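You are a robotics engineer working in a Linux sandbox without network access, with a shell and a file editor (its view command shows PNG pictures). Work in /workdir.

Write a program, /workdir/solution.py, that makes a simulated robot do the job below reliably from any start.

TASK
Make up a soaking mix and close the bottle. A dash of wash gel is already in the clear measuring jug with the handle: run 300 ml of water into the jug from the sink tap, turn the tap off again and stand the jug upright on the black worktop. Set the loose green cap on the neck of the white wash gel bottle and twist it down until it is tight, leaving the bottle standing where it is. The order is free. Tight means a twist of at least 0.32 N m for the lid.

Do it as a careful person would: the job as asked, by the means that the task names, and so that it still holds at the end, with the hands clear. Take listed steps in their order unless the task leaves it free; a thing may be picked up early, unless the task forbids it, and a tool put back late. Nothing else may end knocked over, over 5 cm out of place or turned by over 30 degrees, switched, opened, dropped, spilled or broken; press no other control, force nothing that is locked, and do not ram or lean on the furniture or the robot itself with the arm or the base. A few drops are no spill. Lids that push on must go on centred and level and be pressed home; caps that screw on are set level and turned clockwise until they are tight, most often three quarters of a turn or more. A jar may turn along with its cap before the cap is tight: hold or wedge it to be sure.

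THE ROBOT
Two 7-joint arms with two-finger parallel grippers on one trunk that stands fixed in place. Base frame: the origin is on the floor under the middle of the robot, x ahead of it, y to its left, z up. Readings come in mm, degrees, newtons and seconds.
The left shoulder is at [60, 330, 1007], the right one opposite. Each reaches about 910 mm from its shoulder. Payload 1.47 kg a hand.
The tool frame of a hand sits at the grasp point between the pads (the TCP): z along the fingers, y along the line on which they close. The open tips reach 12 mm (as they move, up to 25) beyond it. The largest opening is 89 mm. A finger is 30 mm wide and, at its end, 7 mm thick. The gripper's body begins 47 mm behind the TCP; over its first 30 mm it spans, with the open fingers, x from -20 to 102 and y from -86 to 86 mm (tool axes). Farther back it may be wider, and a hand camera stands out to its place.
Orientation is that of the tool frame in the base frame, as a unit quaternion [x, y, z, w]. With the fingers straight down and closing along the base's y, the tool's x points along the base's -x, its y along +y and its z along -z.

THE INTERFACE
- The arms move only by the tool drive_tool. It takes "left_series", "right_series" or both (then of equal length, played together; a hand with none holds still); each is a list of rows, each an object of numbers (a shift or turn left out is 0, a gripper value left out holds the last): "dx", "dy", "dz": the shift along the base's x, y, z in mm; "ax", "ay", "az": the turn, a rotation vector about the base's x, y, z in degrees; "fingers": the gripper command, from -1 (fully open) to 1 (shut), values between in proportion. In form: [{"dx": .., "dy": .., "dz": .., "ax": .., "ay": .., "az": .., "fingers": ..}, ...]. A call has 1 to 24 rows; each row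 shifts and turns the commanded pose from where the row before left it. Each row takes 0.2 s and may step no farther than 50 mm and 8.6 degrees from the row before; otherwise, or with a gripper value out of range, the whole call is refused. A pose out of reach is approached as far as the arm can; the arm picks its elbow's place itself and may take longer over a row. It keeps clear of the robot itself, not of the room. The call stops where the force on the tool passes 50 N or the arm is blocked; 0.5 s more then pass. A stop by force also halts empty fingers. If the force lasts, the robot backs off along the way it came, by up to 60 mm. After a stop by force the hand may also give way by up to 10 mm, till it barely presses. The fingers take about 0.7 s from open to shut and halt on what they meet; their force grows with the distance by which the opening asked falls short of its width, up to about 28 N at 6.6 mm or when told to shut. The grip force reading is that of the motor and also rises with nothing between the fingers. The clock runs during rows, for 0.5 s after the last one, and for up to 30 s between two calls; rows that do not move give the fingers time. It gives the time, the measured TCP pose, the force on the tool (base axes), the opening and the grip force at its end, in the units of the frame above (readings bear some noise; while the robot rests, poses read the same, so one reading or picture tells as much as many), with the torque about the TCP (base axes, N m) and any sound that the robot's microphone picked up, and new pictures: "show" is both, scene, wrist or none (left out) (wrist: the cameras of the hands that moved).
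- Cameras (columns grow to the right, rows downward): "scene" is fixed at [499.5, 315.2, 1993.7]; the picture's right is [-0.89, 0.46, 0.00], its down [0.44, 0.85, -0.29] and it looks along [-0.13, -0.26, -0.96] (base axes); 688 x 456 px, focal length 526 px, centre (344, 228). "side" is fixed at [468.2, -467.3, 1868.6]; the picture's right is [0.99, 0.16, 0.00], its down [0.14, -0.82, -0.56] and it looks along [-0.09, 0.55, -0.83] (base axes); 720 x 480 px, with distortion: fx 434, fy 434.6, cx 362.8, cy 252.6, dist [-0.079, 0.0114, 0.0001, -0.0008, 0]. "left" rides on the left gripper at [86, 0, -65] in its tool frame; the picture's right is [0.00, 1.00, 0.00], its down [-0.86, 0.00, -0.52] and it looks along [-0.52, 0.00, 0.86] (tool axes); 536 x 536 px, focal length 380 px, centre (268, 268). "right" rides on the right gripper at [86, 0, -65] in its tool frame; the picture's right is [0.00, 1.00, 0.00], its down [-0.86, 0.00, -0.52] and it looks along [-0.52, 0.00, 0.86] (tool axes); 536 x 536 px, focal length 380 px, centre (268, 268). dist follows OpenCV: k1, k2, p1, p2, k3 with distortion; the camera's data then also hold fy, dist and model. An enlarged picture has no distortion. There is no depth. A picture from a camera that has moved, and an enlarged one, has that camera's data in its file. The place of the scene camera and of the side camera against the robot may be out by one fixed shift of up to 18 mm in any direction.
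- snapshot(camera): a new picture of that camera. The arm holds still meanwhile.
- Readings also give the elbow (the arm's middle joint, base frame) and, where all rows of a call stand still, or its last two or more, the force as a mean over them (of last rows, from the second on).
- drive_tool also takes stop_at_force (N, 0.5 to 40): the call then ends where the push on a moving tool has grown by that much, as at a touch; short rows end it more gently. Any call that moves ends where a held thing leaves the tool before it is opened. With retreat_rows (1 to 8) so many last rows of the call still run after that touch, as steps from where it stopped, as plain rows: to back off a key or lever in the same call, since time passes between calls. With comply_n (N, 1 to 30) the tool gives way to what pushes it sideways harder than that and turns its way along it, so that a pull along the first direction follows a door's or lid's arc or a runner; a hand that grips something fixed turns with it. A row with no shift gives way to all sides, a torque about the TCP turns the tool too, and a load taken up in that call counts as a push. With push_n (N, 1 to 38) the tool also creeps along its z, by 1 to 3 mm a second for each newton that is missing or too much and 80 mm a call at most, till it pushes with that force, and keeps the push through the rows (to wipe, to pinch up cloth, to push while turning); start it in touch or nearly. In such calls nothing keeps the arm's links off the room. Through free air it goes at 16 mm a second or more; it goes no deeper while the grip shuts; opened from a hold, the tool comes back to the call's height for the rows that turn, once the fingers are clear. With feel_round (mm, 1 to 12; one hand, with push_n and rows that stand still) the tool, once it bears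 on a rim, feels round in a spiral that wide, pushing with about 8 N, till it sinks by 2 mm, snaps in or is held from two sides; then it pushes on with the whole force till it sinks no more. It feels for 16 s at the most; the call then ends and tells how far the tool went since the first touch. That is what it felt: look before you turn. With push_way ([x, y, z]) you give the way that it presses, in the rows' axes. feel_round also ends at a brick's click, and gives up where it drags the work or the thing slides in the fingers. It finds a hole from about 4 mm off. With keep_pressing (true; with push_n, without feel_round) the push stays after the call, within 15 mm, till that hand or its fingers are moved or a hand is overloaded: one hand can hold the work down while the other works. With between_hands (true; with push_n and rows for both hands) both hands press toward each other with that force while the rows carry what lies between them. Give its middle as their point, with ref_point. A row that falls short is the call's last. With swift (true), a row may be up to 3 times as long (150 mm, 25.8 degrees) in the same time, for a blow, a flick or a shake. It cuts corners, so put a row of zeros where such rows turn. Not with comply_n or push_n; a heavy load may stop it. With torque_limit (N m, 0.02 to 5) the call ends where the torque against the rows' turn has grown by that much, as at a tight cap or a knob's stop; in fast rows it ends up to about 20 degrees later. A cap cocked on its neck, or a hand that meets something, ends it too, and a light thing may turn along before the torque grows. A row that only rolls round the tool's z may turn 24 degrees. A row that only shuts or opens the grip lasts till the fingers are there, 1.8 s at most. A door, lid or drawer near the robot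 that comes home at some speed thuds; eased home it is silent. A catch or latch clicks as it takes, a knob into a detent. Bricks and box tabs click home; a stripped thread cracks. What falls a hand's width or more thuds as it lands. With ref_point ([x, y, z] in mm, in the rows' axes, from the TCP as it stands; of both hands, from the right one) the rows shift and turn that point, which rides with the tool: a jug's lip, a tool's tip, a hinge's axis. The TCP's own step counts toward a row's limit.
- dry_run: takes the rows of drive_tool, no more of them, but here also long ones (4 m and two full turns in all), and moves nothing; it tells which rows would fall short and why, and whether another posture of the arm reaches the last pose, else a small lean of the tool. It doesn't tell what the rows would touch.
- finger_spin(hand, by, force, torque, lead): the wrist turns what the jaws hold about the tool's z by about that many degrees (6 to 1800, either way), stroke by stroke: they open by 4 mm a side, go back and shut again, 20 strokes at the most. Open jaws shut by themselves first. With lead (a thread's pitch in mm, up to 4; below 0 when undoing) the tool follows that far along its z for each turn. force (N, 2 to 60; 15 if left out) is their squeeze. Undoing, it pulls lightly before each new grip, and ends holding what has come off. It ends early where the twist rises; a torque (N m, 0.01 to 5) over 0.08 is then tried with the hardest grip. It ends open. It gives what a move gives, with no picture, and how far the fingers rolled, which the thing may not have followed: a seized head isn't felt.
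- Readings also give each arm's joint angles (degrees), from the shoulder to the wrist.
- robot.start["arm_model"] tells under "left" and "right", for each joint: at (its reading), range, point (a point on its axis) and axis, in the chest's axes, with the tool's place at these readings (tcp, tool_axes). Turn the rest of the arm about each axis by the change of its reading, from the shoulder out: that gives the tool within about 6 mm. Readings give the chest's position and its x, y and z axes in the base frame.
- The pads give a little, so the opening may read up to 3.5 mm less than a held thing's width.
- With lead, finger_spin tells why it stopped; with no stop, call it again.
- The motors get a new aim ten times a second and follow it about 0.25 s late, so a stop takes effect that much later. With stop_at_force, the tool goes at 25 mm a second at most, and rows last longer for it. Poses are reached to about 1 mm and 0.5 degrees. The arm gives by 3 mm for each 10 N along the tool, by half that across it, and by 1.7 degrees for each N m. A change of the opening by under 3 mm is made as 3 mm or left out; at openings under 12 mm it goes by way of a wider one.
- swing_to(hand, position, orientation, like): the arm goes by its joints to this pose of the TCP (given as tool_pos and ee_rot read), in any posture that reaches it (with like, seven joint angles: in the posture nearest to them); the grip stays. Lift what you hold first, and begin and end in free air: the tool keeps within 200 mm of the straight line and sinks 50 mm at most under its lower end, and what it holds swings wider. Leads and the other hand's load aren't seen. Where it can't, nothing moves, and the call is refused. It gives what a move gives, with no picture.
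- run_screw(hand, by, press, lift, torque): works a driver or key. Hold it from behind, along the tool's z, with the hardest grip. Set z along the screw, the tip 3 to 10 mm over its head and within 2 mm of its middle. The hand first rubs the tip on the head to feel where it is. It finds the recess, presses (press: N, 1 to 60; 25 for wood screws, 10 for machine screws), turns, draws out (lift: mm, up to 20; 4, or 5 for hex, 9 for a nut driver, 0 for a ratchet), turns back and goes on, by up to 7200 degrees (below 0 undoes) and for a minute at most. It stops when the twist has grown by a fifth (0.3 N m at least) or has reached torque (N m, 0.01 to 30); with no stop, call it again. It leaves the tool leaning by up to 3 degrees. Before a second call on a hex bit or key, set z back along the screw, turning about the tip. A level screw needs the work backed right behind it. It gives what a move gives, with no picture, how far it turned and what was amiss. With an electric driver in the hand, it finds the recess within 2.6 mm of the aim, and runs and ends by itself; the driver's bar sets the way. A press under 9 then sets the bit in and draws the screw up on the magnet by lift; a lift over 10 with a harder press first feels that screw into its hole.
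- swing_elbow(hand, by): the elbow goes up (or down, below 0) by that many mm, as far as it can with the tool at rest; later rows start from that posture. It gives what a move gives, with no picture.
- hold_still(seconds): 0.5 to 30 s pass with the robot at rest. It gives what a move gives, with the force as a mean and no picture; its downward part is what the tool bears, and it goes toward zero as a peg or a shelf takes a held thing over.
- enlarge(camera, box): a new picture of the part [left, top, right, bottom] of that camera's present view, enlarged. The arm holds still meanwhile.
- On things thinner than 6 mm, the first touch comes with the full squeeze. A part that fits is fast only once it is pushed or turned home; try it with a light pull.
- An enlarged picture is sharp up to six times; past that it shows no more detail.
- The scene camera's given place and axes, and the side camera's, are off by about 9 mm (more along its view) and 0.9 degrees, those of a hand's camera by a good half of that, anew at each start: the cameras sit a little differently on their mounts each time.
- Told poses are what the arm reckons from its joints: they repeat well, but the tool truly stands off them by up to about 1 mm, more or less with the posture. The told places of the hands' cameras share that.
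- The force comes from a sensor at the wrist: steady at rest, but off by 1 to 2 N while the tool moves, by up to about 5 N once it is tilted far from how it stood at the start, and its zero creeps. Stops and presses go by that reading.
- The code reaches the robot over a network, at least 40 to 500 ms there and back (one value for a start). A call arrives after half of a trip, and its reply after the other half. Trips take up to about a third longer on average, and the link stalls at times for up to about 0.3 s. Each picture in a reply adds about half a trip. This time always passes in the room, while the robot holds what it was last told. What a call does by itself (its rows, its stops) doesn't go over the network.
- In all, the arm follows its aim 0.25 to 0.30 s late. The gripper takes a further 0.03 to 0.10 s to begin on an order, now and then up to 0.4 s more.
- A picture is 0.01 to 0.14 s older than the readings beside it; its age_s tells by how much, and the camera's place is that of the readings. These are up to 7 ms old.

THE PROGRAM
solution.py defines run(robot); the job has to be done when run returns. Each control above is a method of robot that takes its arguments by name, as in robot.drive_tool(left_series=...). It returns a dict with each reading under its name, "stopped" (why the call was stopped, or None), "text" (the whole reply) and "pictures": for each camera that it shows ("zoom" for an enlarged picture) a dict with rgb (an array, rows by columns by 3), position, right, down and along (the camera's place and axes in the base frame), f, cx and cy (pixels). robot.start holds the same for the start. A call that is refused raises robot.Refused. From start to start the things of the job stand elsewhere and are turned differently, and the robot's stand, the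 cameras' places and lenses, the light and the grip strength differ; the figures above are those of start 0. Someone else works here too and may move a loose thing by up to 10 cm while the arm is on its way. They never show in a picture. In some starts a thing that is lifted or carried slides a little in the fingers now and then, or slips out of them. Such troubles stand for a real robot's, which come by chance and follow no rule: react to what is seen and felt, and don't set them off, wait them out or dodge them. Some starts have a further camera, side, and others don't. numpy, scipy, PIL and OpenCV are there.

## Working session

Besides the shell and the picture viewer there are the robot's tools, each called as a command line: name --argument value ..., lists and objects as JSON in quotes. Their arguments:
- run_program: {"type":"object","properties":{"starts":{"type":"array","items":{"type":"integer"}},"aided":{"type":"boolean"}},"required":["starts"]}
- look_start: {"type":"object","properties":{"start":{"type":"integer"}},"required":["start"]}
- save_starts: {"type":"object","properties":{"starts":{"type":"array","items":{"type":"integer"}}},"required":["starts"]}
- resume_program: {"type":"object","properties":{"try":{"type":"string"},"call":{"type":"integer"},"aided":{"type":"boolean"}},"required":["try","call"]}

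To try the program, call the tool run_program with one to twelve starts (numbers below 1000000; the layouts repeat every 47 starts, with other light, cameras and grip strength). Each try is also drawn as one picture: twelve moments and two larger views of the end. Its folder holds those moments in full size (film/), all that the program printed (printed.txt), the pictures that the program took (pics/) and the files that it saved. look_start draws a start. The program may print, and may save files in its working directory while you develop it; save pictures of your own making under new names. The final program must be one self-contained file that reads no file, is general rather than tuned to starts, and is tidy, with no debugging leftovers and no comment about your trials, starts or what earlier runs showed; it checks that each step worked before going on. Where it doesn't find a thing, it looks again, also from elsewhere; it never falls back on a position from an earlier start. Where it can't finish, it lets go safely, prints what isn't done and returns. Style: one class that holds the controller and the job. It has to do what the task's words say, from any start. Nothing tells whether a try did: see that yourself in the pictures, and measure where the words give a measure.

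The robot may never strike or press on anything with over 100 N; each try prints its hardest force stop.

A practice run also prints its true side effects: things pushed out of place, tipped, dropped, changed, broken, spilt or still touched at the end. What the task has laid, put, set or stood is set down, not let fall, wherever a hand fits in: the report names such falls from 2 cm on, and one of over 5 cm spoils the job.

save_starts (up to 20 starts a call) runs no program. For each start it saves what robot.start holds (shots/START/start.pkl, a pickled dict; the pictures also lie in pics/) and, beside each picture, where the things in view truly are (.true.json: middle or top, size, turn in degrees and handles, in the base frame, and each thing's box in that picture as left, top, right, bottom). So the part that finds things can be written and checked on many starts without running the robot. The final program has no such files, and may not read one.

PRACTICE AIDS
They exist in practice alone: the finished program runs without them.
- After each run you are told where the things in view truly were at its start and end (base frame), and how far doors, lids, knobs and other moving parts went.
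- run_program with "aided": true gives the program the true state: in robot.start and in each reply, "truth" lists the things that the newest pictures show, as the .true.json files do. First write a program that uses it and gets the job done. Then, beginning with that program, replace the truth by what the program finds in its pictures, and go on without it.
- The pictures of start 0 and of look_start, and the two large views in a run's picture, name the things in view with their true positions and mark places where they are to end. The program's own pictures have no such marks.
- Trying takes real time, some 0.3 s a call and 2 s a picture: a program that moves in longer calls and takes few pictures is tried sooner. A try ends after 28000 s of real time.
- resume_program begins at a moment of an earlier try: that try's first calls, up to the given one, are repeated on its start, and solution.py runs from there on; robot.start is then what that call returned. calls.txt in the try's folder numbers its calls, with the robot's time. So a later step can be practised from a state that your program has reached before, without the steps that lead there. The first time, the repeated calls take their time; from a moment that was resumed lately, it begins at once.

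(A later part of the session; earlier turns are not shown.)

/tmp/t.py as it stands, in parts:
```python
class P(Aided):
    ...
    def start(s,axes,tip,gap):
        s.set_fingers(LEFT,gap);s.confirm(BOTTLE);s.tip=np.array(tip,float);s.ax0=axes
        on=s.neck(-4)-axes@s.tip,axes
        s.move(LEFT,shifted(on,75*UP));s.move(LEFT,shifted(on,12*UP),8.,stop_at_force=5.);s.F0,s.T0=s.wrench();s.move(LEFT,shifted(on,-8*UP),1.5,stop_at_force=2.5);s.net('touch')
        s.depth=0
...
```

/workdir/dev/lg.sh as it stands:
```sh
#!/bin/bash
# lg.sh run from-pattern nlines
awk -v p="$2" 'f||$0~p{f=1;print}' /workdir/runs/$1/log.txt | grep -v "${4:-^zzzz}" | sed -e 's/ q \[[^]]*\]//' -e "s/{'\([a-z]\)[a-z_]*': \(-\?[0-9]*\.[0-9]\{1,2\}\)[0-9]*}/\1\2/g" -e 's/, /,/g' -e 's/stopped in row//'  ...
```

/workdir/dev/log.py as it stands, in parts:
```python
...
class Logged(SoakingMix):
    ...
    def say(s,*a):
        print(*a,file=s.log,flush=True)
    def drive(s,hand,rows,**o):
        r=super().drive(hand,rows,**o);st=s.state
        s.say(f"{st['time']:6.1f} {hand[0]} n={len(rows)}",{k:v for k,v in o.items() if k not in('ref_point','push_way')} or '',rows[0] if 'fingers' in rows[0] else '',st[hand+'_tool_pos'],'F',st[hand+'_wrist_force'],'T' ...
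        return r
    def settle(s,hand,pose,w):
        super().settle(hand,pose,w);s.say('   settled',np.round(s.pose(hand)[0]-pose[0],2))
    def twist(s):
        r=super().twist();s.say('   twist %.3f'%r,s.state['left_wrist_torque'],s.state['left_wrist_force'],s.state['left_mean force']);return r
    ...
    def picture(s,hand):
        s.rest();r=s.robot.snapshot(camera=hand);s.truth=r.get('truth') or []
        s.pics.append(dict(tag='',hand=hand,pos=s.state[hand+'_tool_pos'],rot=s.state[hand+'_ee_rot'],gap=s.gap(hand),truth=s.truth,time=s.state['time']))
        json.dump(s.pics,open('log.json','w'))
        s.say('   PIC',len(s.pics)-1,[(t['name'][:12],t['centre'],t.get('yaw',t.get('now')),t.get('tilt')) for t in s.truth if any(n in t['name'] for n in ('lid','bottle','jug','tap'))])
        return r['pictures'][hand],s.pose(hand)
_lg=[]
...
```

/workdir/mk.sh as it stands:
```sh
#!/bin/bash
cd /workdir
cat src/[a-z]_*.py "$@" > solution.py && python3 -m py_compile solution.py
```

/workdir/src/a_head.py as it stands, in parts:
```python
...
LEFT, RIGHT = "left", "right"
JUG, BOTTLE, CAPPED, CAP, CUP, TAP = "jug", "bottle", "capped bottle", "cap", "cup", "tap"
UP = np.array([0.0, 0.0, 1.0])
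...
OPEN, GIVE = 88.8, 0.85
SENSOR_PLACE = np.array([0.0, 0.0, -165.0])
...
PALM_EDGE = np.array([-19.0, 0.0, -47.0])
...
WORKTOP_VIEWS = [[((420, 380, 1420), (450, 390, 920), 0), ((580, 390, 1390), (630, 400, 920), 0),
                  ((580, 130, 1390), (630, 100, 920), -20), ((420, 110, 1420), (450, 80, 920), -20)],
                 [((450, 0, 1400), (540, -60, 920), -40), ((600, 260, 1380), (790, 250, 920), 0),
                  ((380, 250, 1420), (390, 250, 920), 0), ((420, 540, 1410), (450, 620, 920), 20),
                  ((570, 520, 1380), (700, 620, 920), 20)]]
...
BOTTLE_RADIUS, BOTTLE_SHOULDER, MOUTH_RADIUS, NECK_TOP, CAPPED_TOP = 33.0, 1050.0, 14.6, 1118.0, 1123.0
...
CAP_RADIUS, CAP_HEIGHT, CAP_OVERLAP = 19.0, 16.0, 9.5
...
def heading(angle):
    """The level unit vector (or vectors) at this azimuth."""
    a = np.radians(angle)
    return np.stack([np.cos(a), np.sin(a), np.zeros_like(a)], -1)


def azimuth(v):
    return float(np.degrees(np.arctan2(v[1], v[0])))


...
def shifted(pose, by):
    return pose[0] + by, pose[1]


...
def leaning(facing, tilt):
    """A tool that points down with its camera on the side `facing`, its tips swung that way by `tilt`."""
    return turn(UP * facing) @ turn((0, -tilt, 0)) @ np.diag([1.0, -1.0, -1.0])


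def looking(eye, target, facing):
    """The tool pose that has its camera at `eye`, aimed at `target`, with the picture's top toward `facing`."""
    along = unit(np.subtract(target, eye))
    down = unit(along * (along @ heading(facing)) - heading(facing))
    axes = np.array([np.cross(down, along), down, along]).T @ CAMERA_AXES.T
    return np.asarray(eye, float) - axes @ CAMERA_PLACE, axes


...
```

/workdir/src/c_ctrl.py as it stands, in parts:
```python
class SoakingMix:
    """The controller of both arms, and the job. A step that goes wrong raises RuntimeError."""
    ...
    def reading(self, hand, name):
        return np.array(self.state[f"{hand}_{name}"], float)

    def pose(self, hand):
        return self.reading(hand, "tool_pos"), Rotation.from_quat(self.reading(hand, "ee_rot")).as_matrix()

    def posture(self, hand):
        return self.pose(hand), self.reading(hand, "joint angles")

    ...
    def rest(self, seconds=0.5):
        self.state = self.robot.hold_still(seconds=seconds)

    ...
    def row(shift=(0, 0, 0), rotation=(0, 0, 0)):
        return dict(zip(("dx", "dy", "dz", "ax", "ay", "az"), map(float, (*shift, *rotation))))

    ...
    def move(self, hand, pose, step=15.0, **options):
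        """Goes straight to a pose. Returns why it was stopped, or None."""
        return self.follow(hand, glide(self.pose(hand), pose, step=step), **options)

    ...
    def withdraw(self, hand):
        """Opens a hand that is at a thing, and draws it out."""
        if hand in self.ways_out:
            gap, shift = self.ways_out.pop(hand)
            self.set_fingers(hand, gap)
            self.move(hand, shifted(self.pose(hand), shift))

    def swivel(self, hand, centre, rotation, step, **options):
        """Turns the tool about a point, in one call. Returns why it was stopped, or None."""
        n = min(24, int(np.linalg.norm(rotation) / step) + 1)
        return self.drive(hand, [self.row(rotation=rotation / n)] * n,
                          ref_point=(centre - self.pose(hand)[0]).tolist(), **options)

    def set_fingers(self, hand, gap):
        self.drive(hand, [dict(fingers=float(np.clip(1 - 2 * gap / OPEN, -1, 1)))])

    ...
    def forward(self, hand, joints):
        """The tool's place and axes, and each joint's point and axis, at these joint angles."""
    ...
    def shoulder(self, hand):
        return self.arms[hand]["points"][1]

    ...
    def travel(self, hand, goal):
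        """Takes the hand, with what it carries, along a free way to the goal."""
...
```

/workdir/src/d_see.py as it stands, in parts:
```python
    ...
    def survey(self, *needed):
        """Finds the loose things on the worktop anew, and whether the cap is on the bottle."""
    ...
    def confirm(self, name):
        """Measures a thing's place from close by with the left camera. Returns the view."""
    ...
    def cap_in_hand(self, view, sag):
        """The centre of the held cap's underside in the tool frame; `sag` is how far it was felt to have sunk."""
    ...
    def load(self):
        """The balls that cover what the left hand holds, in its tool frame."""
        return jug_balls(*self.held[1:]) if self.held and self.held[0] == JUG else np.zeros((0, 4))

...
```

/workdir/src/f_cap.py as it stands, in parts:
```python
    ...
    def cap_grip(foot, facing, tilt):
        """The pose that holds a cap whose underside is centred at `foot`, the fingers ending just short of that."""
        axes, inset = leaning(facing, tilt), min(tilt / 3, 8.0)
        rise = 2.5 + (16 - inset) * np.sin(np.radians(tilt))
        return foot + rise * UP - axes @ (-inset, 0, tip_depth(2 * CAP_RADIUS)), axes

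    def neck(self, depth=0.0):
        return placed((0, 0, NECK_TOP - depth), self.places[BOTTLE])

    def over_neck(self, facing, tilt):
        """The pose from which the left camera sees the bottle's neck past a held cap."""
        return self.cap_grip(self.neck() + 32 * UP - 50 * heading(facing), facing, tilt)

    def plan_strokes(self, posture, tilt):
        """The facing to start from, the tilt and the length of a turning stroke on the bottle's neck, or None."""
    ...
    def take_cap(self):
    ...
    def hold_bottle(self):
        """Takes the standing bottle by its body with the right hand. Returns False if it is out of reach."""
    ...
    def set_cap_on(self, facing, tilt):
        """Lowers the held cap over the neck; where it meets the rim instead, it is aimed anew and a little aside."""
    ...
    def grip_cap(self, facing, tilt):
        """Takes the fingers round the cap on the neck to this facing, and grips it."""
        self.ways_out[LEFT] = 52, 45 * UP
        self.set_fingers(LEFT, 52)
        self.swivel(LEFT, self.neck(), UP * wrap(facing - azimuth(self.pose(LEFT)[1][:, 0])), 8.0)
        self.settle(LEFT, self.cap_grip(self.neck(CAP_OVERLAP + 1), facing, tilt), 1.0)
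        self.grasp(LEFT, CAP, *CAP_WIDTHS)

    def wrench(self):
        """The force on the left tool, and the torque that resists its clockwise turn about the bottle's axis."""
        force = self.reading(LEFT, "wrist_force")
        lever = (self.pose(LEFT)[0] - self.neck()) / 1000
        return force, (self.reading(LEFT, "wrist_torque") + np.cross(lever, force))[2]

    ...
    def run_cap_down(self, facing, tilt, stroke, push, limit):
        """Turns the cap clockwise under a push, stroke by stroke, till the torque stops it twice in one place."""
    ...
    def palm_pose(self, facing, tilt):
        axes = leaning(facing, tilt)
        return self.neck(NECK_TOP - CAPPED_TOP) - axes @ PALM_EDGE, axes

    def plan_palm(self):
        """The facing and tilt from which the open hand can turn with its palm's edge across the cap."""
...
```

```bash
cd /workdir; for s in 18 3 53; do echo == $s; awk '/MODE/{f=1}f' runs/023_start$s/log.txt | grep -v "PIC\|settled\|^left\|^right\|^time\|^chest" | sed -e 's/ q \[[^]]*\]//' -e 's/, /,/g' -e 's/  */ /g' | cut -c1-200 | head -48; done
```

```text
== 18
MODE swift
 16.9 l n=8 [748.8,422.9,1085.3] F [0.1,-0.4,-0.1] T [0.07,0.0,0.0] g 88.9 0.0 
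 17.8 l n=1 [748.8,423.0,1085.2] F [0.3,-0.3,-0.1] T [0.05,0.03,0.0] g 88.9 0.1 
 18.7 l n=1 [748.5,423.1,1086.1] F [0.2,-0.3,-0.4] T [0.07,0.0,0.0] g 88.9 0.1 
 20.0 l n=3 {'swift': True} [748.9,423.4,1082.7] F [1.1,-0.3,10.4] T [0.04,0.43,0.03] g 88.9 0.0 
 depth 14.0
 Tz 0.002
 21.3 l n=3 {'swift': True} [748.8,423.5,1082.7] F [2.6,-0.2,24.7] T [-0.06,0.97,0.03] g 88.9 0.0 
 depth 28.0
 Tz -0.019
 23.1 l n=3 {'swift': True} [749.2,423.8,1082.7] F [-0.8,-0.1,2.6] T [0.03,0.01,-0.05] g 88.9 0.1 STOP stopped in row 3 (left hand): the arm was blocked (hand on something outside); the commanded pose
 24.6 l n=4 [749.3,423.7,1083.0] F [-0.5,-0.5,2.4] T [0.08,0.09,0.0] g 88.9 0.1 
 25.8 l n=2 [749.2,424.1,1101.5] F [0.1,-0.4,-0.7] T [0.09,-0.03,0.0] g 88.9 0.0 
MODE push
 28.3 l n=2 [749.0,422.3,1087.1] F [0.1,-0.3,0.0] T [0.06,0.0,0.0] g 88.9 0.1 
 32.0 l n=15 {'push_n': 38.0} [748.4,422.5,1082.6] F [4.2,0.4,37.4] T [-0.22,1.46,0.0] g 88.9 0.1 
 35.7 l n=15 {'push_n': 38.0,'keep_pressing': True} [748.3,422.5,1082.6] F [4.2,0.4,38.2] T [-0.24,1.48,0.0] g 88.9 0.1 
 38.9 l n=10 {'push_n': 38.0} [751.0,415.7,1082.6] F [-0.1,-0.6,1.6] T [0.05,0.05,0.02] g 88.9 0.1 STOP stopped in row 10 (left hand): the arm was blocked (hand on something outside); the commanded po
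 Tz 0.000
 40.0 l n=2 [750.9,415.5,1101.0] F [0.2,-0.3,-0.3] T [0.08,0.02,0.0] g 88.9 0.0 
MODE pre
 42.9 l n=3 [746.4,422.9,1087.0] F [0.1,-0.3,-0.3] T [0.06,0.0,0.0] g 88.9 0.1 
 44.0 l n=2 [745.6,422.7,1082.7] F [1.8,-0.1,12.6] T [-0.14,0.44,0.02] g 88.9 0.1 
 47.6 l n=15 {'push_n': 34.0} [746.3,422.8,1082.4] F [4.2,0.4,34.6] T [-0.3,1.29,0.02] g 88.9 0.0 
 50.3 l n=10 {'push_n': 34.0} [748.1,414.6,1083.0] F [-3.8,-1.2,33.9] T [-0.11,1.04,0.11] g 88.9 0.0 
 Tz 0.098
 51.4 l n=2 [747.7,414.3,1082.6] F [-1.8,0.5,13.4] T [0.0,0.41,-0.02] g 88.9 0.0 
 52.5 l n=2 [748.7,414.0,1088.9] F [0.3,-0.3,-0.4] T [0.06,0.03,0.0] g 88.9 0.0 
== 3
MODE swift
 19.1 l n=8 [648.9,476.4,1080.9] F [-0.1,0.0,0.1] T [0.01,-0.01,0.01] g 88.8 0.0 
 20.7 l n=3 {'swift': True} [648.5,476.6,1075.3] F [-1.2,-0.5,11.0] T [-0.02,0.31,0.02] g 88.8 0.1 
 depth 14.0
 Tz 0.027
 22.3 l n=3 {'swift': True} [648.6,476.6,1075.4] F [-1.5,-1.1,28.0] T [-0.1,0.76,0.04] g 88.8 0.1 
 depth 28.0
 Tz 0.037
 23.8 l n=3 {'swift': True} [648.9,476.6,1075.5] F [-3.6,-1.9,45.0] T [-0.14,1.18,0.04] g 88.8 0.1 
 depth 42.0
 Tz 0.051
 25.4 l n=3 {'swift': True} [648.7,476.5,1075.4] F [0.5,-0.3,46.3] T [-0.26,1.39,0.07] g 88.8 0.0 
 depth 42.9
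 Tz 0.055
 27.0 l n=3 {'swift': True} [649.4,475.0,1075.7] F [-1.2,0.6,45.9] T [-0.18,1.32,0.37] g 88.8 0.1 
 depth 42.7
 Tz 0.401
 28.6 l n=3 {'swift': True} [650.3,473.9,1075.6] F [-2.2,1.4,45.5] T [-0.29,1.19,0.31] g 88.8 0.1 
 depth 42.9
 Tz 0.374
 30.1 l n=3 {'swift': True} [651.9,470.6,1075.5] F [-1.8,0.5,45.0] T [-0.3,1.13,0.38] g 88.8 0.0 
 depth 43.4
 Tz 0.411
 31.9 l n=4 [650.0,468.1,1080.3] F [0.1,0.1,-0.4] T [0.0,-0.01,0.01] g 88.8 0.1 
 33.3 l n=2 [650.2,467.8,1100.3] F [0.1,0.2,-0.2] T [-0.02,0.0,0.0] g 88.8 0.0 
MODE push
 37.1 l n=3 [649.1,477.9,1081.4] F [-0.1,0.2,0.1] T [-0.01,-0.02,0.0] g 88.8 0.1 
 41.1 l n=15 {'push_n': 38.0} [649.8,478.3,1075.7] F [-2.4,-1.1,37.7] T [-0.03,1.06,0.02] g 88.8 0.2 
 45.0 l n=15 {'push_n': 38.0,'keep_pressing': True} [649.8,478.3,1075.7] F [-2.2,-1.1,37.6] T [-0.04,1.09,0.03] g 88.8 0.0 
 48.0 l n=10 {'push_n': 38.0} [652.4,475.4,1075.4] F [-3.6,3.3,40.2] T [-0.1,1.04,0.15] g 88.8 0.0 
 Tz 0.289
 49.4 l n=2 [652.3,474.3,1075.4] F [-0.3,3.7,16.7] T [-0.05,0.48,-0.07] g 88.8 0.0 
 50.8 l n=2 [652.1,470.5,1081.7] F [0.0,-0.2,-0.1] T [0.03,-0.01,0.0] g 88.8 0.0 
MODE pre
 54.5 l n=3 [649.6,482.0,1080.7] F [-0.2,0.2,0.0] T [-0.01,-0.02,-0.01] g 88.8 0.1 
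 55.9 l n=2 [649.3,482.5,1075.6] F [-0.9,1.1,12.2] T [-0.09,0.31,-0.01] g 88.8 0.1 
 59.9 l n=15 {'push_n': 34.0} [649.5,482.5,1075.7] F [-1.9,-0.1,33.7] T [-0.12,0.97,0.02] g 88.8 0.2 
 62.9 l n=10 {'push_n': 34.0} [652.9,477.9,1075.3] F [0.9,2.7,32.9] T [-0.22,0.95,0.17] g 88.8 0.1 
 Tz 0.235
 64.2 l n=2 [652.0,476.4,1075.1] F [0.5,2.4,10.1] T [-0.06,0.34,-0.04] g 88.8 0.1 
 65.6 l n=2 [652.2,474.8,1087.0] F [0.1,0.1,-0.2] T [-0.01,0.01,-0.01] g 88.8 0.1 
== 53
MODE swift
 15.4 l n=8 [730.5,429.1,1087.5] F [0.7,-0.3,0.2] T [0.03,0.11,0.02] g 88.8 0.0 
 16.7 l n=3 {'swift': True} [729.9,429.4,1082.3] F [1.8,0.2,9.4] T [-0.15,0.38,0.02] g 88.8 0.0 
 depth 14.0
 Tz -0.003
 18.0 l n=3 {'swift': True} [730.8,429.4,1082.4] F [1.8,0.0,23.7] T [-0.17,0.92,0.07] g 88.8 0.1 
 depth 28.0
 Tz 0.040
 19.3 l n=3 {'swift': True} [730.9,429.4,1082.5] F [4.3,0.4,38.7] T [-0.28,1.51,0.07] g 88.8 0.1 
 depth 42.0
 Tz 0.012
 21.1 l n=3 {'swift': True} [731.5,430.0,1082.1] F [0.9,-0.7,1.9] T [0.09,0.15,0.04] g 88.8 0.1 STOP stopped in row 3 (left hand): the arm was blocked (hand on something outside); the commanded pose i
 22.5 l n=4 [731.6,429.9,1082.6] F [0.9,-0.6,2.2] T [0.08,0.16,0.04] g 88.8 0.2 
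 23.6 l n=2 [732.3,429.8,1102.1] F [0.5,-0.5,0.0] T [0.06,0.07,0.03] g 88.8 0.2 
MODE push
 26.1 l n=2 [729.9,428.8,1086.7] F [0.5,-0.4,0.0] T [0.07,0.08,0.03] g 88.8 0.1 
 29.8 l n=15 {'push_n': 38.0} [729.8,429.1,1082.2] F [0.8,0.2,37.6] T [-0.24,1.38,0.02] g 88.8 0.1 
 33.5 l n=15 {'push_n': 38.0,'keep_pressing': True} [729.8,429.1,1082.2] F [1.3,0.1,38.7] T [-0.26,1.45,0.04] g 88.8 0.1 
 36.7 l n=10 {'push_n': 38.0} [732.6,423.6,1082.6] F [-0.1,0.0,1.7] T [0.0,0.09,0.02] g 88.8 0.0 STOP stopped in row 10 (left hand): the arm was blocked (hand on something outside); the commanded pose
 Tz 0.021
 37.8 l n=2 [733.2,423.8,1100.9] F [0.1,-0.1,-0.4] T [0.01,-0.01,-0.01] g 88.8 0.0 
MODE pre
 40.5 l n=3 [729.6,432.4,1087.5] F [0.1,-0.5,0.0] T [0.08,0.01,0.02] g 88.8 0.0 
 41.3 l n=1 [729.2,430.9,1086.6] F [0.6,-0.2,0.2] T [0.02,0.08,0.02] g 88.8 0.2 
 42.4 l n=2 [729.4,431.3,1082.1] F [1.4,0.9,12.6] T [-0.21,0.47,-0.01] g 88.8 0.1 
 46.1 l n=15 {'push_n': 34.0} [729.2,431.1,1082.1] F [4.6,0.7,33.5] T [-0.37,1.33,0.04] g 88.8 0.1 
 48.8 l n=10 {'push_n': 34.0} [731.8,423.4,1082.6] F [1.8,0.0,33.5] T [-0.14,1.25,0.25] g 88.8 0.0 
 Tz 0.235
 49.9 l n=2 [731.6,423.4,1082.4] F [0.3,0.5,13.3] T [-0.03,0.54,0.07] g 88.8 0.1 
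 51.0 l n=2 [732.1,422.2,1089.7] F [0.8,0.1,0.1] T [-0.02,0.09,-0.01] g 88.8 0.0 
```

```bash
cd /workdir && head -c 1200 runs/023_start18/calls.txt; echo; dev/lg.sh 022_start0 '>> run_cap_down' 80 'settled\|PIC\|align\|locate' | grep "n=23\|n=2 \|twist\|STOP"; dev/lg.sh 022_start2 '>> run_cap_down' 80 'settled\|PIC\|align\|locate' | grep "n=23\|n=2 \|twist\|STOP"
```

```text
1 0.9 s drive_tool
2 6.4 s drive_tool
3 7.7 s drive_tool
4 8.8 s hold_still
5 9.0 s snapshot
6 12.4 s drive_tool
7 13.6 s hold_still
8 13.7 s snapshot
9 16.9 s drive_tool
10 17.8 s drive_tool
11 18.7 s drive_tool
12 20.0 s drive_tool
13 21.3 s drive_tool
14 23.1 s drive_tool
15 24.6 s drive_tool
16 25.8 s drive_tool
17 26.9 s hold_still
18 27.1 s snapshot
19 28.3 s drive_tool
20 32.0 s drive_tool
21 35.7 s drive_tool
22 38.9 s drive_tool
23 40.0 s drive_tool
24 41.1 s hold_still
25 41.2 s snapshot
26 42.9 s drive_tool
27 44.0 s drive_tool
28 47.6 s drive_tool
29 50.3 s drive_tool
30 51.4 s drive_tool
31 52.5 s drive_tool

 210.8 l n=2 [402.2,340.2,1134.2] F [-1.0,-0.3,5.5] T [0.02,0.14,0.0] g 37.7 28.4 
 216.3 l n=23 t0.12 [401.6,339.2,1133.1] F [0.0,0.3,4.4] T [-0.16,0.36,0.05] g 37.7 27.5 
 225.3 l n=2 [401.8,340.2,1133.4] F [-0.7,0.6,4.5] T [0.01,0.03,0.02] g 37.7 27.8 
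 231.7 l n=23 t0.12 [402.6,339.5,1132.8] F [-1.0,0.8,2.7] T [0.29,-0.21,0.03] g 37.7 28.1 
 239.9 l n=2 [401.8,339.9,1133.7] F [-1.2,0.0,4.9] T [0.01,0.02,0.01] g 37.7 27.9 
 242.9 l n=23 t0.12 [401.7,340.0,1133.2] F [-0.2,-0.2,0.7] T [-0.01,-0.02,-0.11] g 37.7 27.6 STOP 13 the torque grew by the amount asked; the commanded pose is now the me
 243.9 l n=2 [401.6,340.0,1133.2] F [-0.7,0.2,5.4] T [0.02,0.13,-0.15] g 37.7 27.7 
 244.8 l n=12 t0.12 [401.6,340.0,1133.3] F [-0.7,-0.3,0.5] T [-0.01,-0.04,-0.21] g 37.7 27.9 STOP 3 the torque grew by the amount asked; the commanded pose is now the mea
 twist 0.000 [-0.02,-0.06,0.0] [-0.7,0.1,-0.1] [-0.39,-0.09,-0.06]
 twist 0.280 [0.02,-0.06,0.28] [-0.3,-0.2,-0.2] [-0.28,-0.17,-0.12]
 twist 0.360 [-0.09,-0.06,0.36] [-0.3,0.3,0.0] [-0.48,0.07,0.12]
 twist 0.430 [0.0,-0.04,0.43] [-0.1,-0.2,0.1] [-0.1,-0.1,0.01]
 twist 0.500 [0.03,-0.05,0.5] [-0.1,-0.3,0.1] [-0.02,-0.42,0.02]
 twist 0.020 [0.01,-0.03,0.02] [-0.2,-0.1,-0.1] [-0.29,-0.13,-0.03]
 215.9 l n=2 [569.7,255.2,1138.9] F [-1.5,1.2,20.2] T [0.28,0.2,0.11] g 37.2 20.9 
 221.4 l n=23 t0.09 [570.8,272.1,1137.6] F [0.0,-0.5,15.8] T [-0.4,0.3,-0.22] g 37.2 20.7 
 232.3 l n=2 [569.2,255.4,1137.6] F [-1.6,1.0,17.2] T [0.3,0.16,0.1] g 37.6 20.5 
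 238.3 l n=23 t0.09 [573.1,275.2,1136.7] F [1.0,2.1,13.7] T [-0.33,0.36,-0.24] g 37.2 20.2 
 250.0 l n=2 [568.8,254.4,1138.4] F [-1.8,1.6,18.7] T [0.35,0.19,0.06] g 37.6 21.0 
 251.2 l n=23 t0.09 [568.7,254.4,1138.4] F [-0.3,-0.9,1.1] T [-0.06,0.19,0.01] g 37.6 20.8 STOP 2 the torque grew by the amount asked; the commanded pose is now the measu
 252.5 l n=2 [568.9,253.3,1138.5] F [-2.1,1.1,19.0] T [0.32,0.19,0.1] g 37.6 20.8 
 258.4 l n=23 t0.09 [569.7,272.8,1137.0] F [-1.9,-1.4,16.7] T [-0.56,0.39,-0.27] g 37.6 20.4 
 271.4 l n=2 [569.6,254.2,1138.0] F [-1.6,1.6,18.8] T [0.32,0.22,0.11] g 37.6 20.7 
 272.6 l n=23 t0.09 [569.4,254.7,1138.0] F [0.0,-1.3,1.4] T [-0.01,0.16,0.05] g 37.6 20.9 STOP 2 the torque grew by the amount asked; the commanded pose is now the measur
 273.9 l n=2 [569.9,253.6,1137.6] F [-2.0,0.6,18.3] T [0.2,0.14,0.09] g 37.6 20.8 
 275.1 l n=23 t0.09 [570.4,254.1,1137.6] F [0.3,-1.7,1.5] T [-0.14,0.04,-0.02] g 37.6 21.2 STOP 2 the torque grew by the amount asked; the commanded pose is now the measu
 twist -0.006 [-0.04,0.09,-0.01] [0.3,0.2,0.8] [0.36,0.22,0.81]
```

```bash
cd /workdir && awk '/>> hold_bottle/{f=1}f' runs/022_start2/log.txt | grep -v "PIC\|locate\|settled" | sed -e 's/, /,/g' -e 's/  */ /g' | cut -c1-175 | head -36; grep "plan_cap\|plan_palm\|<< survey" runs/022_start2/log.txt
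```

```text
>> hold_bottle
<< hold_bottle False cpu 6.0 water 297.7
>> set_cap_on
>> cap_in_hand
 align [ 0.6 0.3 -0.1] 0.81
<< cap_in_hand [-13.68671171 -0.04803564 30.46077843] cpu 0.0 water 297.7
 188.3 l n=9 {'stop_at_force': 4.0} [568.8,255.2,1153.2] F [0.6,-0.7,0.7] T [0.01,0.15,0.06] g 37.2 20.4 q [-49,-25,60,112,-18,54,64] 
 190.2 l n=15 {'stop_at_force': 2.5} [568.9,255.3,1150.3] F [0.8,-0.7,1.8] T [0.01,0.12,0.04] g 37.2 20.6 q [-49,-25,60,113,-19,54,64] STOP stopped in row 5 (left hand): the f
 192.2 l n=5 [568.5,254.7,1170.6] F [0.5,-0.7,0.7] T [0.01,0.14,0.03] g 37.2 20.1 q [-49,-24,60,109,-19,57,62] 
 193.9 l n=4 [533.5,221.4,1180.9] F [0.6,-0.5,0.9] T [-0.01,0.16,0.03] g 37.2 20.5 q [-43,-30,56,111,-15,61,62] 
>> cap_in_hand
 align [0.6 0.3 0. ] 0.82
<< cap_in_hand [-1.43940614e+01 -2.44112479e-02 3.11589161e+01] cpu 0.0 water 297.7
 199.8 l n=9 {'stop_at_force': 4.0} [569.7,254.9,1154.1] F [0.3,-0.9,1.2] T [0.0,0.15,0.04] g 37.2 21.0 q [-49,-24,60,112,-19,55,64] 
 200.9 l n=1 [569.7,254.9,1154.2] F [0.3,-0.8,1.1] T [0.0,0.14,0.03] g 37.2 20.2 q [-49,-24,60,112,-19,55,64] 
 201.9 l n=1 [569.7,254.9,1154.2] F [0.4,-0.8,1.1] T [-0.01,0.15,0.03] g 37.2 20.3 q [-49,-24,60,112,-19,55,64] 
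 203.0 l n=1 [568.4,254.5,1154.4] F [0.6,-0.7,0.8] T [0.01,0.14,0.03] g 37.2 20.4 q [-49,-24,60,112,-19,55,64] 
 204.2 l n=1 [568.5,254.5,1154.3] F [0.5,-0.8,0.9] T [0.02,0.15,0.03] g 37.2 20.4 q [-49,-24,60,112,-19,55,64] 
 205.2 l n=1 [569.7,254.9,1154.1] F [0.3,-0.8,1.0] T [0.0,0.13,0.03] g 37.2 20.6 q [-49,-24,60,112,-19,55,64] 
 209.1 l n=15 {'stop_at_force': 2.5} [569.4,254.7,1140.0] F [0.2,-0.9,0.9] T [0.04,0.1,0.05] g 37.2 20.2 q [-49,-24,60,114,-20,52,65] STOP stopped in row 15 (left hand): the f
<< set_cap_on None cpu 0.2 water 297.7
>> run_cap_down
 210.4 l n=1 {'fingers': -0.1711711711711712} [569.5,254.6,1140.1] F [0.6,-0.9,0.7] T [0.03,0.12,0.06] g 52.4 0.0 q [-49,-24,60,114,-20,52,65] 
 211.5 l n=1 [569.5,254.6,1140.1] F [0.6,-1.0,0.8] T [0.03,0.13,0.07] g 52.4 0.2 q [-49,-24,60,114,-20,52,65] 
 212.6 l n=1 [569.5,254.5,1138.9] F [0.6,-1.0,0.9] T [0.02,0.15,0.06] g 52.4 0.0 q [-49,-24,60,115,-20,52,65] 
 214.6 l n=1 {'fingers': 1.0} [569.7,255.6,1139.1] F [0.3,-0.5,3.4] T [0.05,0.17,0.06] g 37.2 21.4 q [-49,-24,60,115,-20,52,65] 
 215.9 l n=2 [569.7,255.2,1138.9] F [-1.5,1.2,20.2] T [0.28,0.2,0.11] g 37.2 20.9 q [-49,-25,60,115,-20,51,66] 
 221.4 l n=23 {'torque_limit': 0.09} [570.8,272.1,1137.6] F [0.0,-0.5,15.8] T [-0.4,0.3,-0.22] g 37.2 20.7 q [24,-11,-30,114,42,60,-80] 
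 223.3 l n=1 [572.0,273.0,1138.3] F [1.4,0.9,0.4] T [-0.04,0.2,-0.22] g 37.2 21.0 q [24,-11,-29,112,40,61,-79] 
 225.4 l n=1 {'fingers': -0.1711711711711712} [571.7,271.7,1138.4] F [1.5,1.1,0.4] T [-0.1,0.2,-0.25] g 52.4 0.0 q [24,-11,-29,113,40,61,-79] 
 228.9 l n=13 [569.4,255.9,1137.8] F [0.7,-1.0,1.0] T [0.01,0.16,0.08] g 52.4 0.0 q [-42,-20,56,115,-26,54,70] 
 231.0 l n=1 {'fingers': 1.0} [569.2,255.9,1137.9] F [0.3,-0.8,0.8] T [0.04,0.15,0.08] g 37.2 20.7 q [-42,-20,56,115,-26,54,69] 
 232.3 l n=2 [569.2,255.4,1137.6] F [-1.6,1.0,17.2] T [0.3,0.16,0.1] g 37.6 20.5 q [-42,-21,56,115,-27,53,70] 
 238.3 l n=23 {'torque_limit': 0.09} [573.1,275.2,1136.7] F [1.0,2.1,13.7] T [-0.33,0.36,-0.24] g 37.2 20.2 q [29,-12,-34,114,40,59,-79] 
 240.2 l n=1 [572.8,272.3,1138.3] F [1.5,1.1,0.1] T [-0.09,0.21,-0.25] g 37.2 20.7 q [29,-12,-34,113,39,60,-78] 
 242.3 l n=1 {'fingers': -0.1711711711711712} [572.9,272.7,1138.2] F [1.3,1.0,0.3] T [-0.09,0.17,-0.22] g 51.7 0.0 q [29,-12,-34,113,39,60,-78] 
<< survey {'tap': [792.7, -225.1, -0.3], 'jug': [539.2, 116.3, 192.0], 'cup': [749.8, 256.0, 0.0], 'bottle': [577.4, 263.4, 0.0], 'cap': [570.8, 350.4, 0.0]} cpu 0.6 water 0.0
<< survey {'tap': [792.7, -225.1, -0.3], 'jug': [661.2, 134.1, 162.0], 'cup': [749.2, 255.9, 0.0], 'bottle': [577.4, 263.9, 0.0], 'cap': [570.7, 350.5, 0.0]} cpu 0.6 water 297.7
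>> plan_cap
<< plan_cap (np.float64(-42.68600963127069), 45) cpu 0.3 water 297.7
>> plan_palm
<< plan_palm (12.617673482803532, 12) cpu 0.0 water 297.7
```

```bash
cd /workdir && cat > /tmp/fitc.py <<'EOF'
import re,sys,pickle,numpy as np,ast
sys.path.insert(0,'/workdir')
exec(open('/workdir/src/a_head.py').read());exec(open('/workdir/src/b_see.py').read())
exec(''.join(open(f'/workdir/src/{f}').read() for f in('c_ctrl.py','d_see.py','e_jug.py','f_cap.py')))
from scipy.optimize import nnls
class R: pass
r=R();r.start=pickle.load(open('/workdir/shots/1/start.pkl','rb'));S=SoakingMix(r)
pat=re.compile(r'^\s*([\d.]+) l n=(\d+) (.*?)\s*(\[[^\]]*\]) F (\[[^\]]*\]) T (\[[^\]]*\]) g ([\d.]+) [\d.]+ q (\[[^\]]*\])(.*)')
D=[]
for run in ['022_start%d'%s for s in (1,2,3,6,18)]:
    sec=None;prev=None
    for line in open(f'/workdir/runs/{run}/log.txt'):
        if line.startswith('>> ') and 'plan' not in line: sec=line[3:].strip();cum=None
        m=pat.match(line)
        if not m: continue
        cur=dict(n=int(m[2]),p=np.array(eval(m[4])),F=np.array(eval(m[5])),q=np.array(eval(m[8]),float),stop='STOP' in m[9],gap=float(m[7]))
        if sec=='run_cap_down' and cur['n']==2 and not cur['stop'] and cur['gap']<40:
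            D.append((cur['q'],np.array([0,0,12.75])+(cur['p']-prev['p']),cur['F']-prev['F'],run))
        if sec=='tighten_pressed' and cur['n']==3 and cur['gap']>80 and not cur['stop'] and prev['gap']>80 and (cum is not None or cur['F'][2]>2):
            if cum is None: cum=np.zeros(3);p0=prev['p'];F0=prev['F'];k=0
            f=prev['F']-F0;cum+=np.r_[f[:2]*.2,-min((45.5-f[2])*.85*.9,10)];k+=1
            if k in(3,4): D.append((cur['q'],cur['p']-p0-cum,cur['F']-F0,run+'P'))
        prev=cur
def jac(q):
    p,t,pts,ax=S.forward('left',q);return np.cross(ax,p-pts).T/1000
A=[];b=[]
for q,d,F,run in D:
    J=jac(q);A.append(J*(J.T@F));b.append(d)
w,res=nnls(np.concatenate(A),np.concatenate(b))
if __name__=='__main__':
    print(w,res/np.sqrt(3*len(D)),len(D))
    for (q,d,F,run),a in list(zip(D,A))[::3]: print(run,q,np.round(d,1),np.round(a@w,1),np.round(d[2]/F[2],2))
EOF
python3 /tmp/fitc.py
```

```text
[0.         1.6027738  0.95160343 1.34040484 0.         0.
 0.        ] 1.3199181424258246 82
022_start1 [ 12.  20. -38.  68.  12.  95.  42.] [-1.2  0.7 12.5] [-0.7  0.9 10.4] 0.73
022_start1 [ 13.  19. -38.  69.  12.  94.  43.] [ 0.2 -0.5 12.5] [-0.4  0.7 10.6] 0.71
022_start1P [ 13.  11. -32.  91.   3.  68.  16.] [ 1.4  0.2 32.7] [ 2.9  2.1 27.8] 0.82
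022_start2 [-38. -19.  53. 115. -30.  54.  72.] [ 0.  -0.5 12.5] [ 0.7 -1.2  9.6] 0.7
022_start2 [-33. -19.  49. 117. -34.  51.  75.] [ 0.5 -1.1 12.3] [ 0.5 -1.2  9.9] 0.73
022_start3 [ 10.  15. -23.  75.  -6.  82.  52.] [-0.3  0.  12.6] [-0.3  0.6 12. ] 0.76
022_start3 [ 12.  15. -24.  75.  -6.  81.  52.] [-0.3  0.2 12.8] [-0.4  0.6 11.9] 0.78
022_start3P [  3.  19. -20.  80.   3.  70.  18.] [ 0.2 -0.2 32.6] [ 2.   1.5 31.1] 0.9
022_start3P [-16.  18.   5.  79.  -6.  72.  22.] [ 0.6 -0.5 21.8] [ 1.4  0.1 21.6] 0.91
022_start3 [-25.  15.  21.  75. -18.  81.  56.] [-0.7 -0.3 12.9] [-0.5 -0.4 12.9] 0.81
022_start6 [ 25.  32. -50.  60.  20.  82.  12.] [-0.9  0.3 12.6] [-0.5  0.4 10.8] 0.87
022_start6 [ 25.  31. -50.  61.  20.  82.  12.] [-1.1  1.3 12.6] [-0.7  0.8 11.3] 0.83
022_start6 [ 25.  31. -49.  61.  20.  81.  13.] [-0.5  0.3 12.7] [-0.5  0.3 11.6] 0.82
022_start6P [ 23.  32. -44.  70.  18.  64.  10.] [-0.4 -0.6 22.7] [ 1.1  0.6 22.9] 0.88
022_start6 [ 20.  29. -40.  61.  14.  79.  14.] [-0.4 -0.1 12.8] [-0.6  0.4 11.9] 0.88
022_start6P [ 19.  31. -38.  70.  14.  64.  12.] [ 0.8  0.3 22.1] [ 1.2  0.6 22.3] 0.92
022_start6 [ 20.  29. -40.  60.  15.  80.  14.] [-0.5  0.  12.7] [-0.8  0.4 12. ] 0.87
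022_start6 [ 19.  30. -40.  58.  15.  82.  15.] [-0.6  0.  12.8] [-0.8  0.3 12.2] 0.85
022_start6P [ 19.  30. -38.  71.  14.  63.  12.] [-0.2  0.7 33.5] [ 1.4  1.  32.6] 0.95
022_start18 [ 19.  31. -31.  58.  -5.  78.  52.] [-1.6  0.6 12.5] [-0.8  0.5 12.1] 0.9
022_start18P [  9.  26. -19.  76.  -2.  49.  21.] [-0.5 -0.1 24. ] [ 0.7  0.7 26.4] 1.03
022_start18 [  2.  22.  -8.  70. -10.  65.  30.] [-0.6 -0.6 12.6] [-0.6 -0.  13.9] 0.95
022_start18P [  0.  26.  -7.  75. -10.  49.  26.] [-0.3 -0.6 34.6] [ 0.8  0.6 38.7] 1.07
022_start18P [ -9.  26.   5.  75. -17.  50.  29.] [-0.2 -0.6 24.1] [ 0.6  0.6 26.3] 1.11
022_start18 [-17.  22.  18.  70. -21.  65.  33.] [-0.7 -0.4 12.5] [-0.8 -0.2 13.2] 1.01
022_start18P [-15.  26.  14.  75. -22.  52.  32.] [-0.1 -1.  32.9] [ 1.   0.4 37.1] 1.04
022_start18 [-18.  26.  26.  66. -32.  72.  50.] [-0.6 -0.6 12.8] [-0.7 -0.3 14.1] 0.91
022_start18P [-23.  26.  24.  75. -28.  53.  35.] [-0.3 -0.2 33.3] [ 0.5 -0.1 37.2] 1.02
```

```bash
cd /workdir && cat > dev/ex2.py <<'EOF'

def run(robot):
    global CAPPED_TOP
    s=Logged(robot);_lg.append(s)
    s.set_fingers(LEFT,OPEN)
    s.travel(LEFT,looking(*WORKTOP_VIEWS[0][1]));s.picture(LEFT)
    def true():
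        b=[t for t in s.truth if 'bottle' in t['name']][0]
        s.places[BOTTLE]=np.r_[b['centre'][:2],0.]
    def centre(): return (s.pose(LEFT)[1]@PALM_EDGE).tolist()
    def tw(): s.say('      Tz %.3f'%s.wrench()[1])
    def prep():
        s.picture(LEFT);true()
        s.move(LEFT,shifted(s.palm_pose(facing,tilt),5*UP),10.);s.settle(LEFT,shifted(s.palm_pose(facing,tilt),5*UP),1.2)
        s.rest();return s.reading(LEFT,'mean force'),s.pose(LEFT)[0]
    def press(bias,p0,want,maxdev=36):
        cmd=np.zeros(3)
        for _ in range(8):
            force=s.wrench()[0]-bias;dev=(s.pose(LEFT)[0]-p0-cmd)[2]
            down=min((want-force[2])*GIVE*.95,14,maxdev-dev)
            if down<1.5 and np.hypot(*force[:2])<1.5: break
            shift=np.r_[force[:2]*0.25,-down];cmd+=shift
            if s.drive(LEFT,[s.row(shift/3)]*3): break
        s.say('      dev %.1f'%dev,force,cmd);tw();return cmd,force,dev
    def lift():
        for _ in range(3):
            s.drive(LEFT,[s.row((0,0,10))]*2)
            if s.wrench()[0][2]<3: break
    true()
    if np.linalg.norm(s.neck()-s.shoulder(RIGHT))>900:
        CAPPED_TOP=NECK_TOP
        facing,tilt=s.plan_palm();tilt=min(tilt,22)
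        s.travel(LEFT,shifted(s.palm_pose(facing,32 if tilt>12 else 12),80*UP))
        s.move(LEFT,shifted(s.palm_pose(facing,32 if tilt>12 else 12),10*UP))
        s.say('MODE dip')
        cmd,force,dev=press(*prep(),46)
        extra=(47-force[2])*dev/force[2];dip=np.r_[cmd[:2]*extra/dev,-extra]
        for k in range(3):
            s.drive(LEFT,[s.row(dip/2)]*2+[s.row(rotation=-UP*2)]*4+[s.row(-dip/2)]*2,ref_point=centre());tw()
        s.say('MODE over')
        s.drive(LEFT,[s.row(dip/4-UP*1.5)]*4+[s.row()]*3+[s.row(-dip/2+UP*3)]*2);s.say(s.state['stopped'])
        lift()
        s.say('MODE refpoint')
        for sign in(1,-1):
            press(*prep(),30)
            s.drive(LEFT,[s.row(rotation=-UP*.12)]*4,ref_point=(sign*heading(facing)*400).tolist(),torque_limit=.35);tw()
            lift()
        for lim in (.3,.38):
            s.say('MODE limit',lim)
            cmd,force,dev=press(*prep(),46)
            extra=(47-force[2])*dev/force[2];dip=np.r_[cmd[:2]*extra/dev,-extra]
            s.drive(LEFT,[s.row(dip/2)]*2+[s.row(rotation=-UP*1)]*16+[s.row(-dip/2)]*2,ref_point=centre(),torque_limit=lim);tw()
            lift()
        return
    s.places[TAP]=np.array([742.,-224,0])
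    s.survey(BOTTLE,CAP);s.take_cap()
    facing,tilt,stroke=s.plan_strokes(s.posture(LEFT),0)
    s.travel(LEFT,s.over_neck(facing,tilt));s.confirm(BOTTLE)
    s.say('MODE probe')
    foot,axes=s.cap_in_hand(s.confirm(BOTTLE),0),leaning(facing,tilt)
    def mean():
        s.rest(1.);f=s.reading(LEFT,'wrist_force');m=s.reading(LEFT,'mean force');p,a=s.pose(LEFT)
        return m,s.reading(LEFT,'wrist_torque')+np.cross(a@SENSOR_PLACE/1000,m-f)-np.cross(a@foot/1000,m)
    on=s.neck()-axes@foot,axes
    s.move(LEFT,shifted(on,20*UP))
    for az in (0,120,240,60,180):
        aim=shifted(on,2.5*heading(az))
        s.move(LEFT,shifted(aim,4*UP),5.)
        f0,t0=mean()
        s.move(LEFT,shifted(aim,-5*UP),1.2,stop_at_force=2.)
        at=s.pose(LEFT)[0]-on[0]
        s.drive(LEFT,[s.row(-UP*2.2)])
        f1,t1=mean();f,t=f1-f0,t1-t0
        s.say('PROBE',az,np.round(at,1),'want %.0f'%azimuth(-at),np.round(f,2),np.round(t,3),'cop',np.round(np.array([-t[1],t[0]])/f[2]*1000,1),'az %.0f'%azimuth([-t[1],t[0]]))
        s.drive(LEFT,[s.row(UP*6)])
    s.move(LEFT,shifted(on,22*UP));s.move(LEFT,s.over_neck(facing,tilt))
    s.set_cap_on(facing,tilt)
    s.grip_cap(facing,tilt);s.drive(LEFT,[s.row(-UP*5)]);s.swivel(LEFT,s.neck(),-UP*100,4.5);s.drive(LEFT,[s.row(UP*5)])
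    s.withdraw(LEFT);s.set_fingers(LEFT,OPEN)
    f0,t0=facing,tilt
    facing,tilt=s.plan_palm();s.travel(LEFT,shifted(s.palm_pose(facing,tilt),80*UP))
    s.say('MODE running')
    press(*prep(),45)
    for k in range(3):
        s.drive(LEFT,[s.row(rotation=-UP*2)]*4,ref_point=centre());tw()
    lift();s.move(LEFT,shifted(s.pose(LEFT),75*UP));s.picture(LEFT);true();s.cap_is_on=True
    s.set_fingers(LEFT,52);s.move(LEFT,shifted(s.cap_grip(s.neck(CAP_OVERLAP+1),f0,t0),40*UP));s.move(LEFT,s.cap_grip(s.neck(CAP_OVERLAP+1),f0,t0))
    s.run_cap_down(f0,t0,stroke,15.,.07)
    s.withdraw(LEFT);s.set_fingers(LEFT,OPEN);s.travel(LEFT,shifted(s.palm_pose(facing,tilt),80*UP))
    s.say('MODE tighten')
    bias,p0=prep();press(bias,p0,39)
    for k in range(5):
        force=s.wrench()[0]-bias
        s.drive(LEFT,[s.row(np.r_[force[:2]*.2,0]/3,-UP*2)]*3,ref_point=centre());tw()
    lift();s.move(LEFT,shifted(s.pose(LEFT),75*UP));s.picture(LEFT);true()
    s.set_fingers(LEFT,52);s.move(LEFT,s.over_neck(f0,t0));s.hold_bottle();s.confirm(BOTTLE)
    s.move(LEFT,shifted(s.cap_grip(s.neck(CAP_OVERLAP+1),f0,t0),40*UP));s.move(LEFT,s.cap_grip(s.neck(CAP_OVERLAP+1),f0,t0))
    s.say('MODE knee')
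    s.grip_cap(f0,t0);s.twist()
    for k in range(12):
        s.swivel(LEFT,s.neck(),-UP*1.,4.);t=s.twist();s.say('KNEE %.2f %.3f'%(azimuth(s.pose(LEFT)[1][:,0]),t))
        if t>.55: break
    s.withdraw(LEFT);s.withdraw(RIGHT);s.picture(LEFT)
EOF
./mk.sh dev/log.py dev/ex2.py
```

```text
(no output)
```

run_program --starts '[18,3,53,0,47]' --aided true

```text
start 18: the program ran to its end; ended at 87 s after 62 calls; force stops 1, the hardest at 51 N; side effects: none; picture: runs/024_start18/film.png
truly, at the start (base frame, mm): measuring jug middle [723.0, 50.0, 985.0], turned 37.0 degrees; wash gel bottle middle [717.0, 407.0, 1019.0], turned 159.0 degrees; lid middle [570.0, 350.0, 928.0], turned -90.0 degrees; tumble dryer power key middle [354.0, 173.0, 808.0], slid to -0.0 (shut 0.0, open 3.0)
truly, at the end (base frame, mm): measuring jug middle [723.0, 50.0, 985.0], turned 37.0 degrees; wash gel bottle middle [717.0, 414.0, 1019.0], turned 119.0 degrees; lid middle [570.0, 350.0, 928.0], turned -90.0 degrees; dosing cup middle [851.0, 200.0, 955.0], turned -90.0 degrees
truly, parts that move: tumble dryer power key slides from 0 (shut) to 3 (open) mm: -0 at the start, -0 to -0 on the way, -0 at the end

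start 3: the program ran to its end; ended at 102 s after 63 calls; force stops 1, the hardest at 52 N; side effects: none; picture: runs/024_start3/film.png
truly, at the start (base frame, mm): measuring jug middle [508.0, 117.0, 985.0], turned 59.0 degrees; black worktop top [580.0, 700.0, 920.0], turned -90.0 degrees; wash gel bottle middle [625.0, 461.0, 1019.0], turned 72.0 degrees; lid middle [520.0, 400.0, 928.0], turned -90.0 degrees
truly, at the end (base frame, mm): measuring jug middle [508.0, 117.0, 985.0], turned 59.0 degrees; black worktop top [580.0, 700.0, 920.0], turned -90.0 degrees; wash gel bottle middle [624.0, 464.0, 1019.0], turned 46.0 degrees; lid middle [520.0, 400.0, 928.0], turned -90.0 degrees; dosing cup middle [816.0, 250.0, 955.0], turned -90.0 degrees

start 53: the program ran to its end; ended at 82 s after 58 calls; force stops 1, the hardest at 51 N; side effects: none; picture: runs/024_start53/film.png
truly, at the start (base frame, mm): measuring jug middle [610.0, 104.0, 985.0], turned -96.0 degrees; black worktop top [630.0, 700.0, 920.0], turned -90.0 degrees; wash gel bottle middle [699.0, 413.0, 1019.0], turned 37.0 degrees; tumble dryer power key middle [354.0, 223.0, 808.0], slid to -0.0 (shut 0.0, open 3.0); lid middle [570.0, 400.0, 928.0], turned -90.0 degrees
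truly, at the end (base frame, mm): measuring jug middle [610.0, 104.0, 985.0], turned -96.0 degrees; wash gel bottle middle [698.0, 415.0, 1019.0], turned 2.0 degrees; lid middle [570.0, 400.0, 928.0], turned -90.0 degrees; dosing cup middle [750.0, 216.0, 955.0], turned -90.0 degrees
truly, parts that move: tumble dryer power key slides from 0 (shut) to 3 (open) mm: -0 at the start, -0 to -0 on the way, -0 at the end

start 0: the program ran to its end; ended at 234 s after 179 calls; force stops 0; side effects: none; picture: runs/024_start0/film.png
truly, at the start (base frame, mm): measuring jug middle [523.0, 69.0, 985.0], turned 83.0 degrees; black worktop top [580.0, 650.0, 920.0], turned -90.0 degrees; wash gel bottle middle [402.0, 340.0, 1019.0], turned 64.0 degrees
truly, at the end (base frame, mm): measuring jug middle [523.0, 69.0, 985.0], turned 83.0 degrees; black worktop top [580.0, 650.0, 920.0], turned -90.0 degrees; wash gel bottle middle [399.0, 341.0, 1019.0], turned 33.0 degrees; lid middle [399.0, 341.0, 1114.0], turned 25.0 degrees; dosing cup middle [563.0, 200.0, 955.0], turned -90.0 degrees
truly, parts that move: tumble dryer level key slides from 0 (shut) to 3 (open) mm: -0 at the start, -0 to -0 on the way, -0 at the end; tumble dryer buzzer key slides from 0 (shut) to 3 (open) mm: -0 at the start, -0 to -0 on the way, -0 at the end

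start 47: the program ran to its end; ended at 304 s after 196 calls; force stops 0; side effects: none; picture: runs/024_start47/film.png
truly, at the start (base frame, mm): measuring jug middle [523.0, 69.0, 985.0], turned 83.0 degrees; wash gel bottle middle [402.0, 340.0, 1019.0], turned 64.0 degrees; dosing cup middle [563.0, 200.0, 955.0], turned -90.0 degrees; lid middle [520.0, 350.0, 928.0], turned -90.0 degrees
truly, at the end (base frame, mm): measuring jug middle [523.0, 69.0, 985.0], turned 83.0 degrees; black worktop top [580.0, 650.0, 920.0], turned -90.0 degrees; wash gel bottle middle [404.0, 337.0, 1019.0], turned -20.0 degrees; lid middle [404.0, 337.0, 1114.0], turned -28.0 degrees; dosing cup middle [563.0, 200.0, 955.0], turned -90.0 degrees
```

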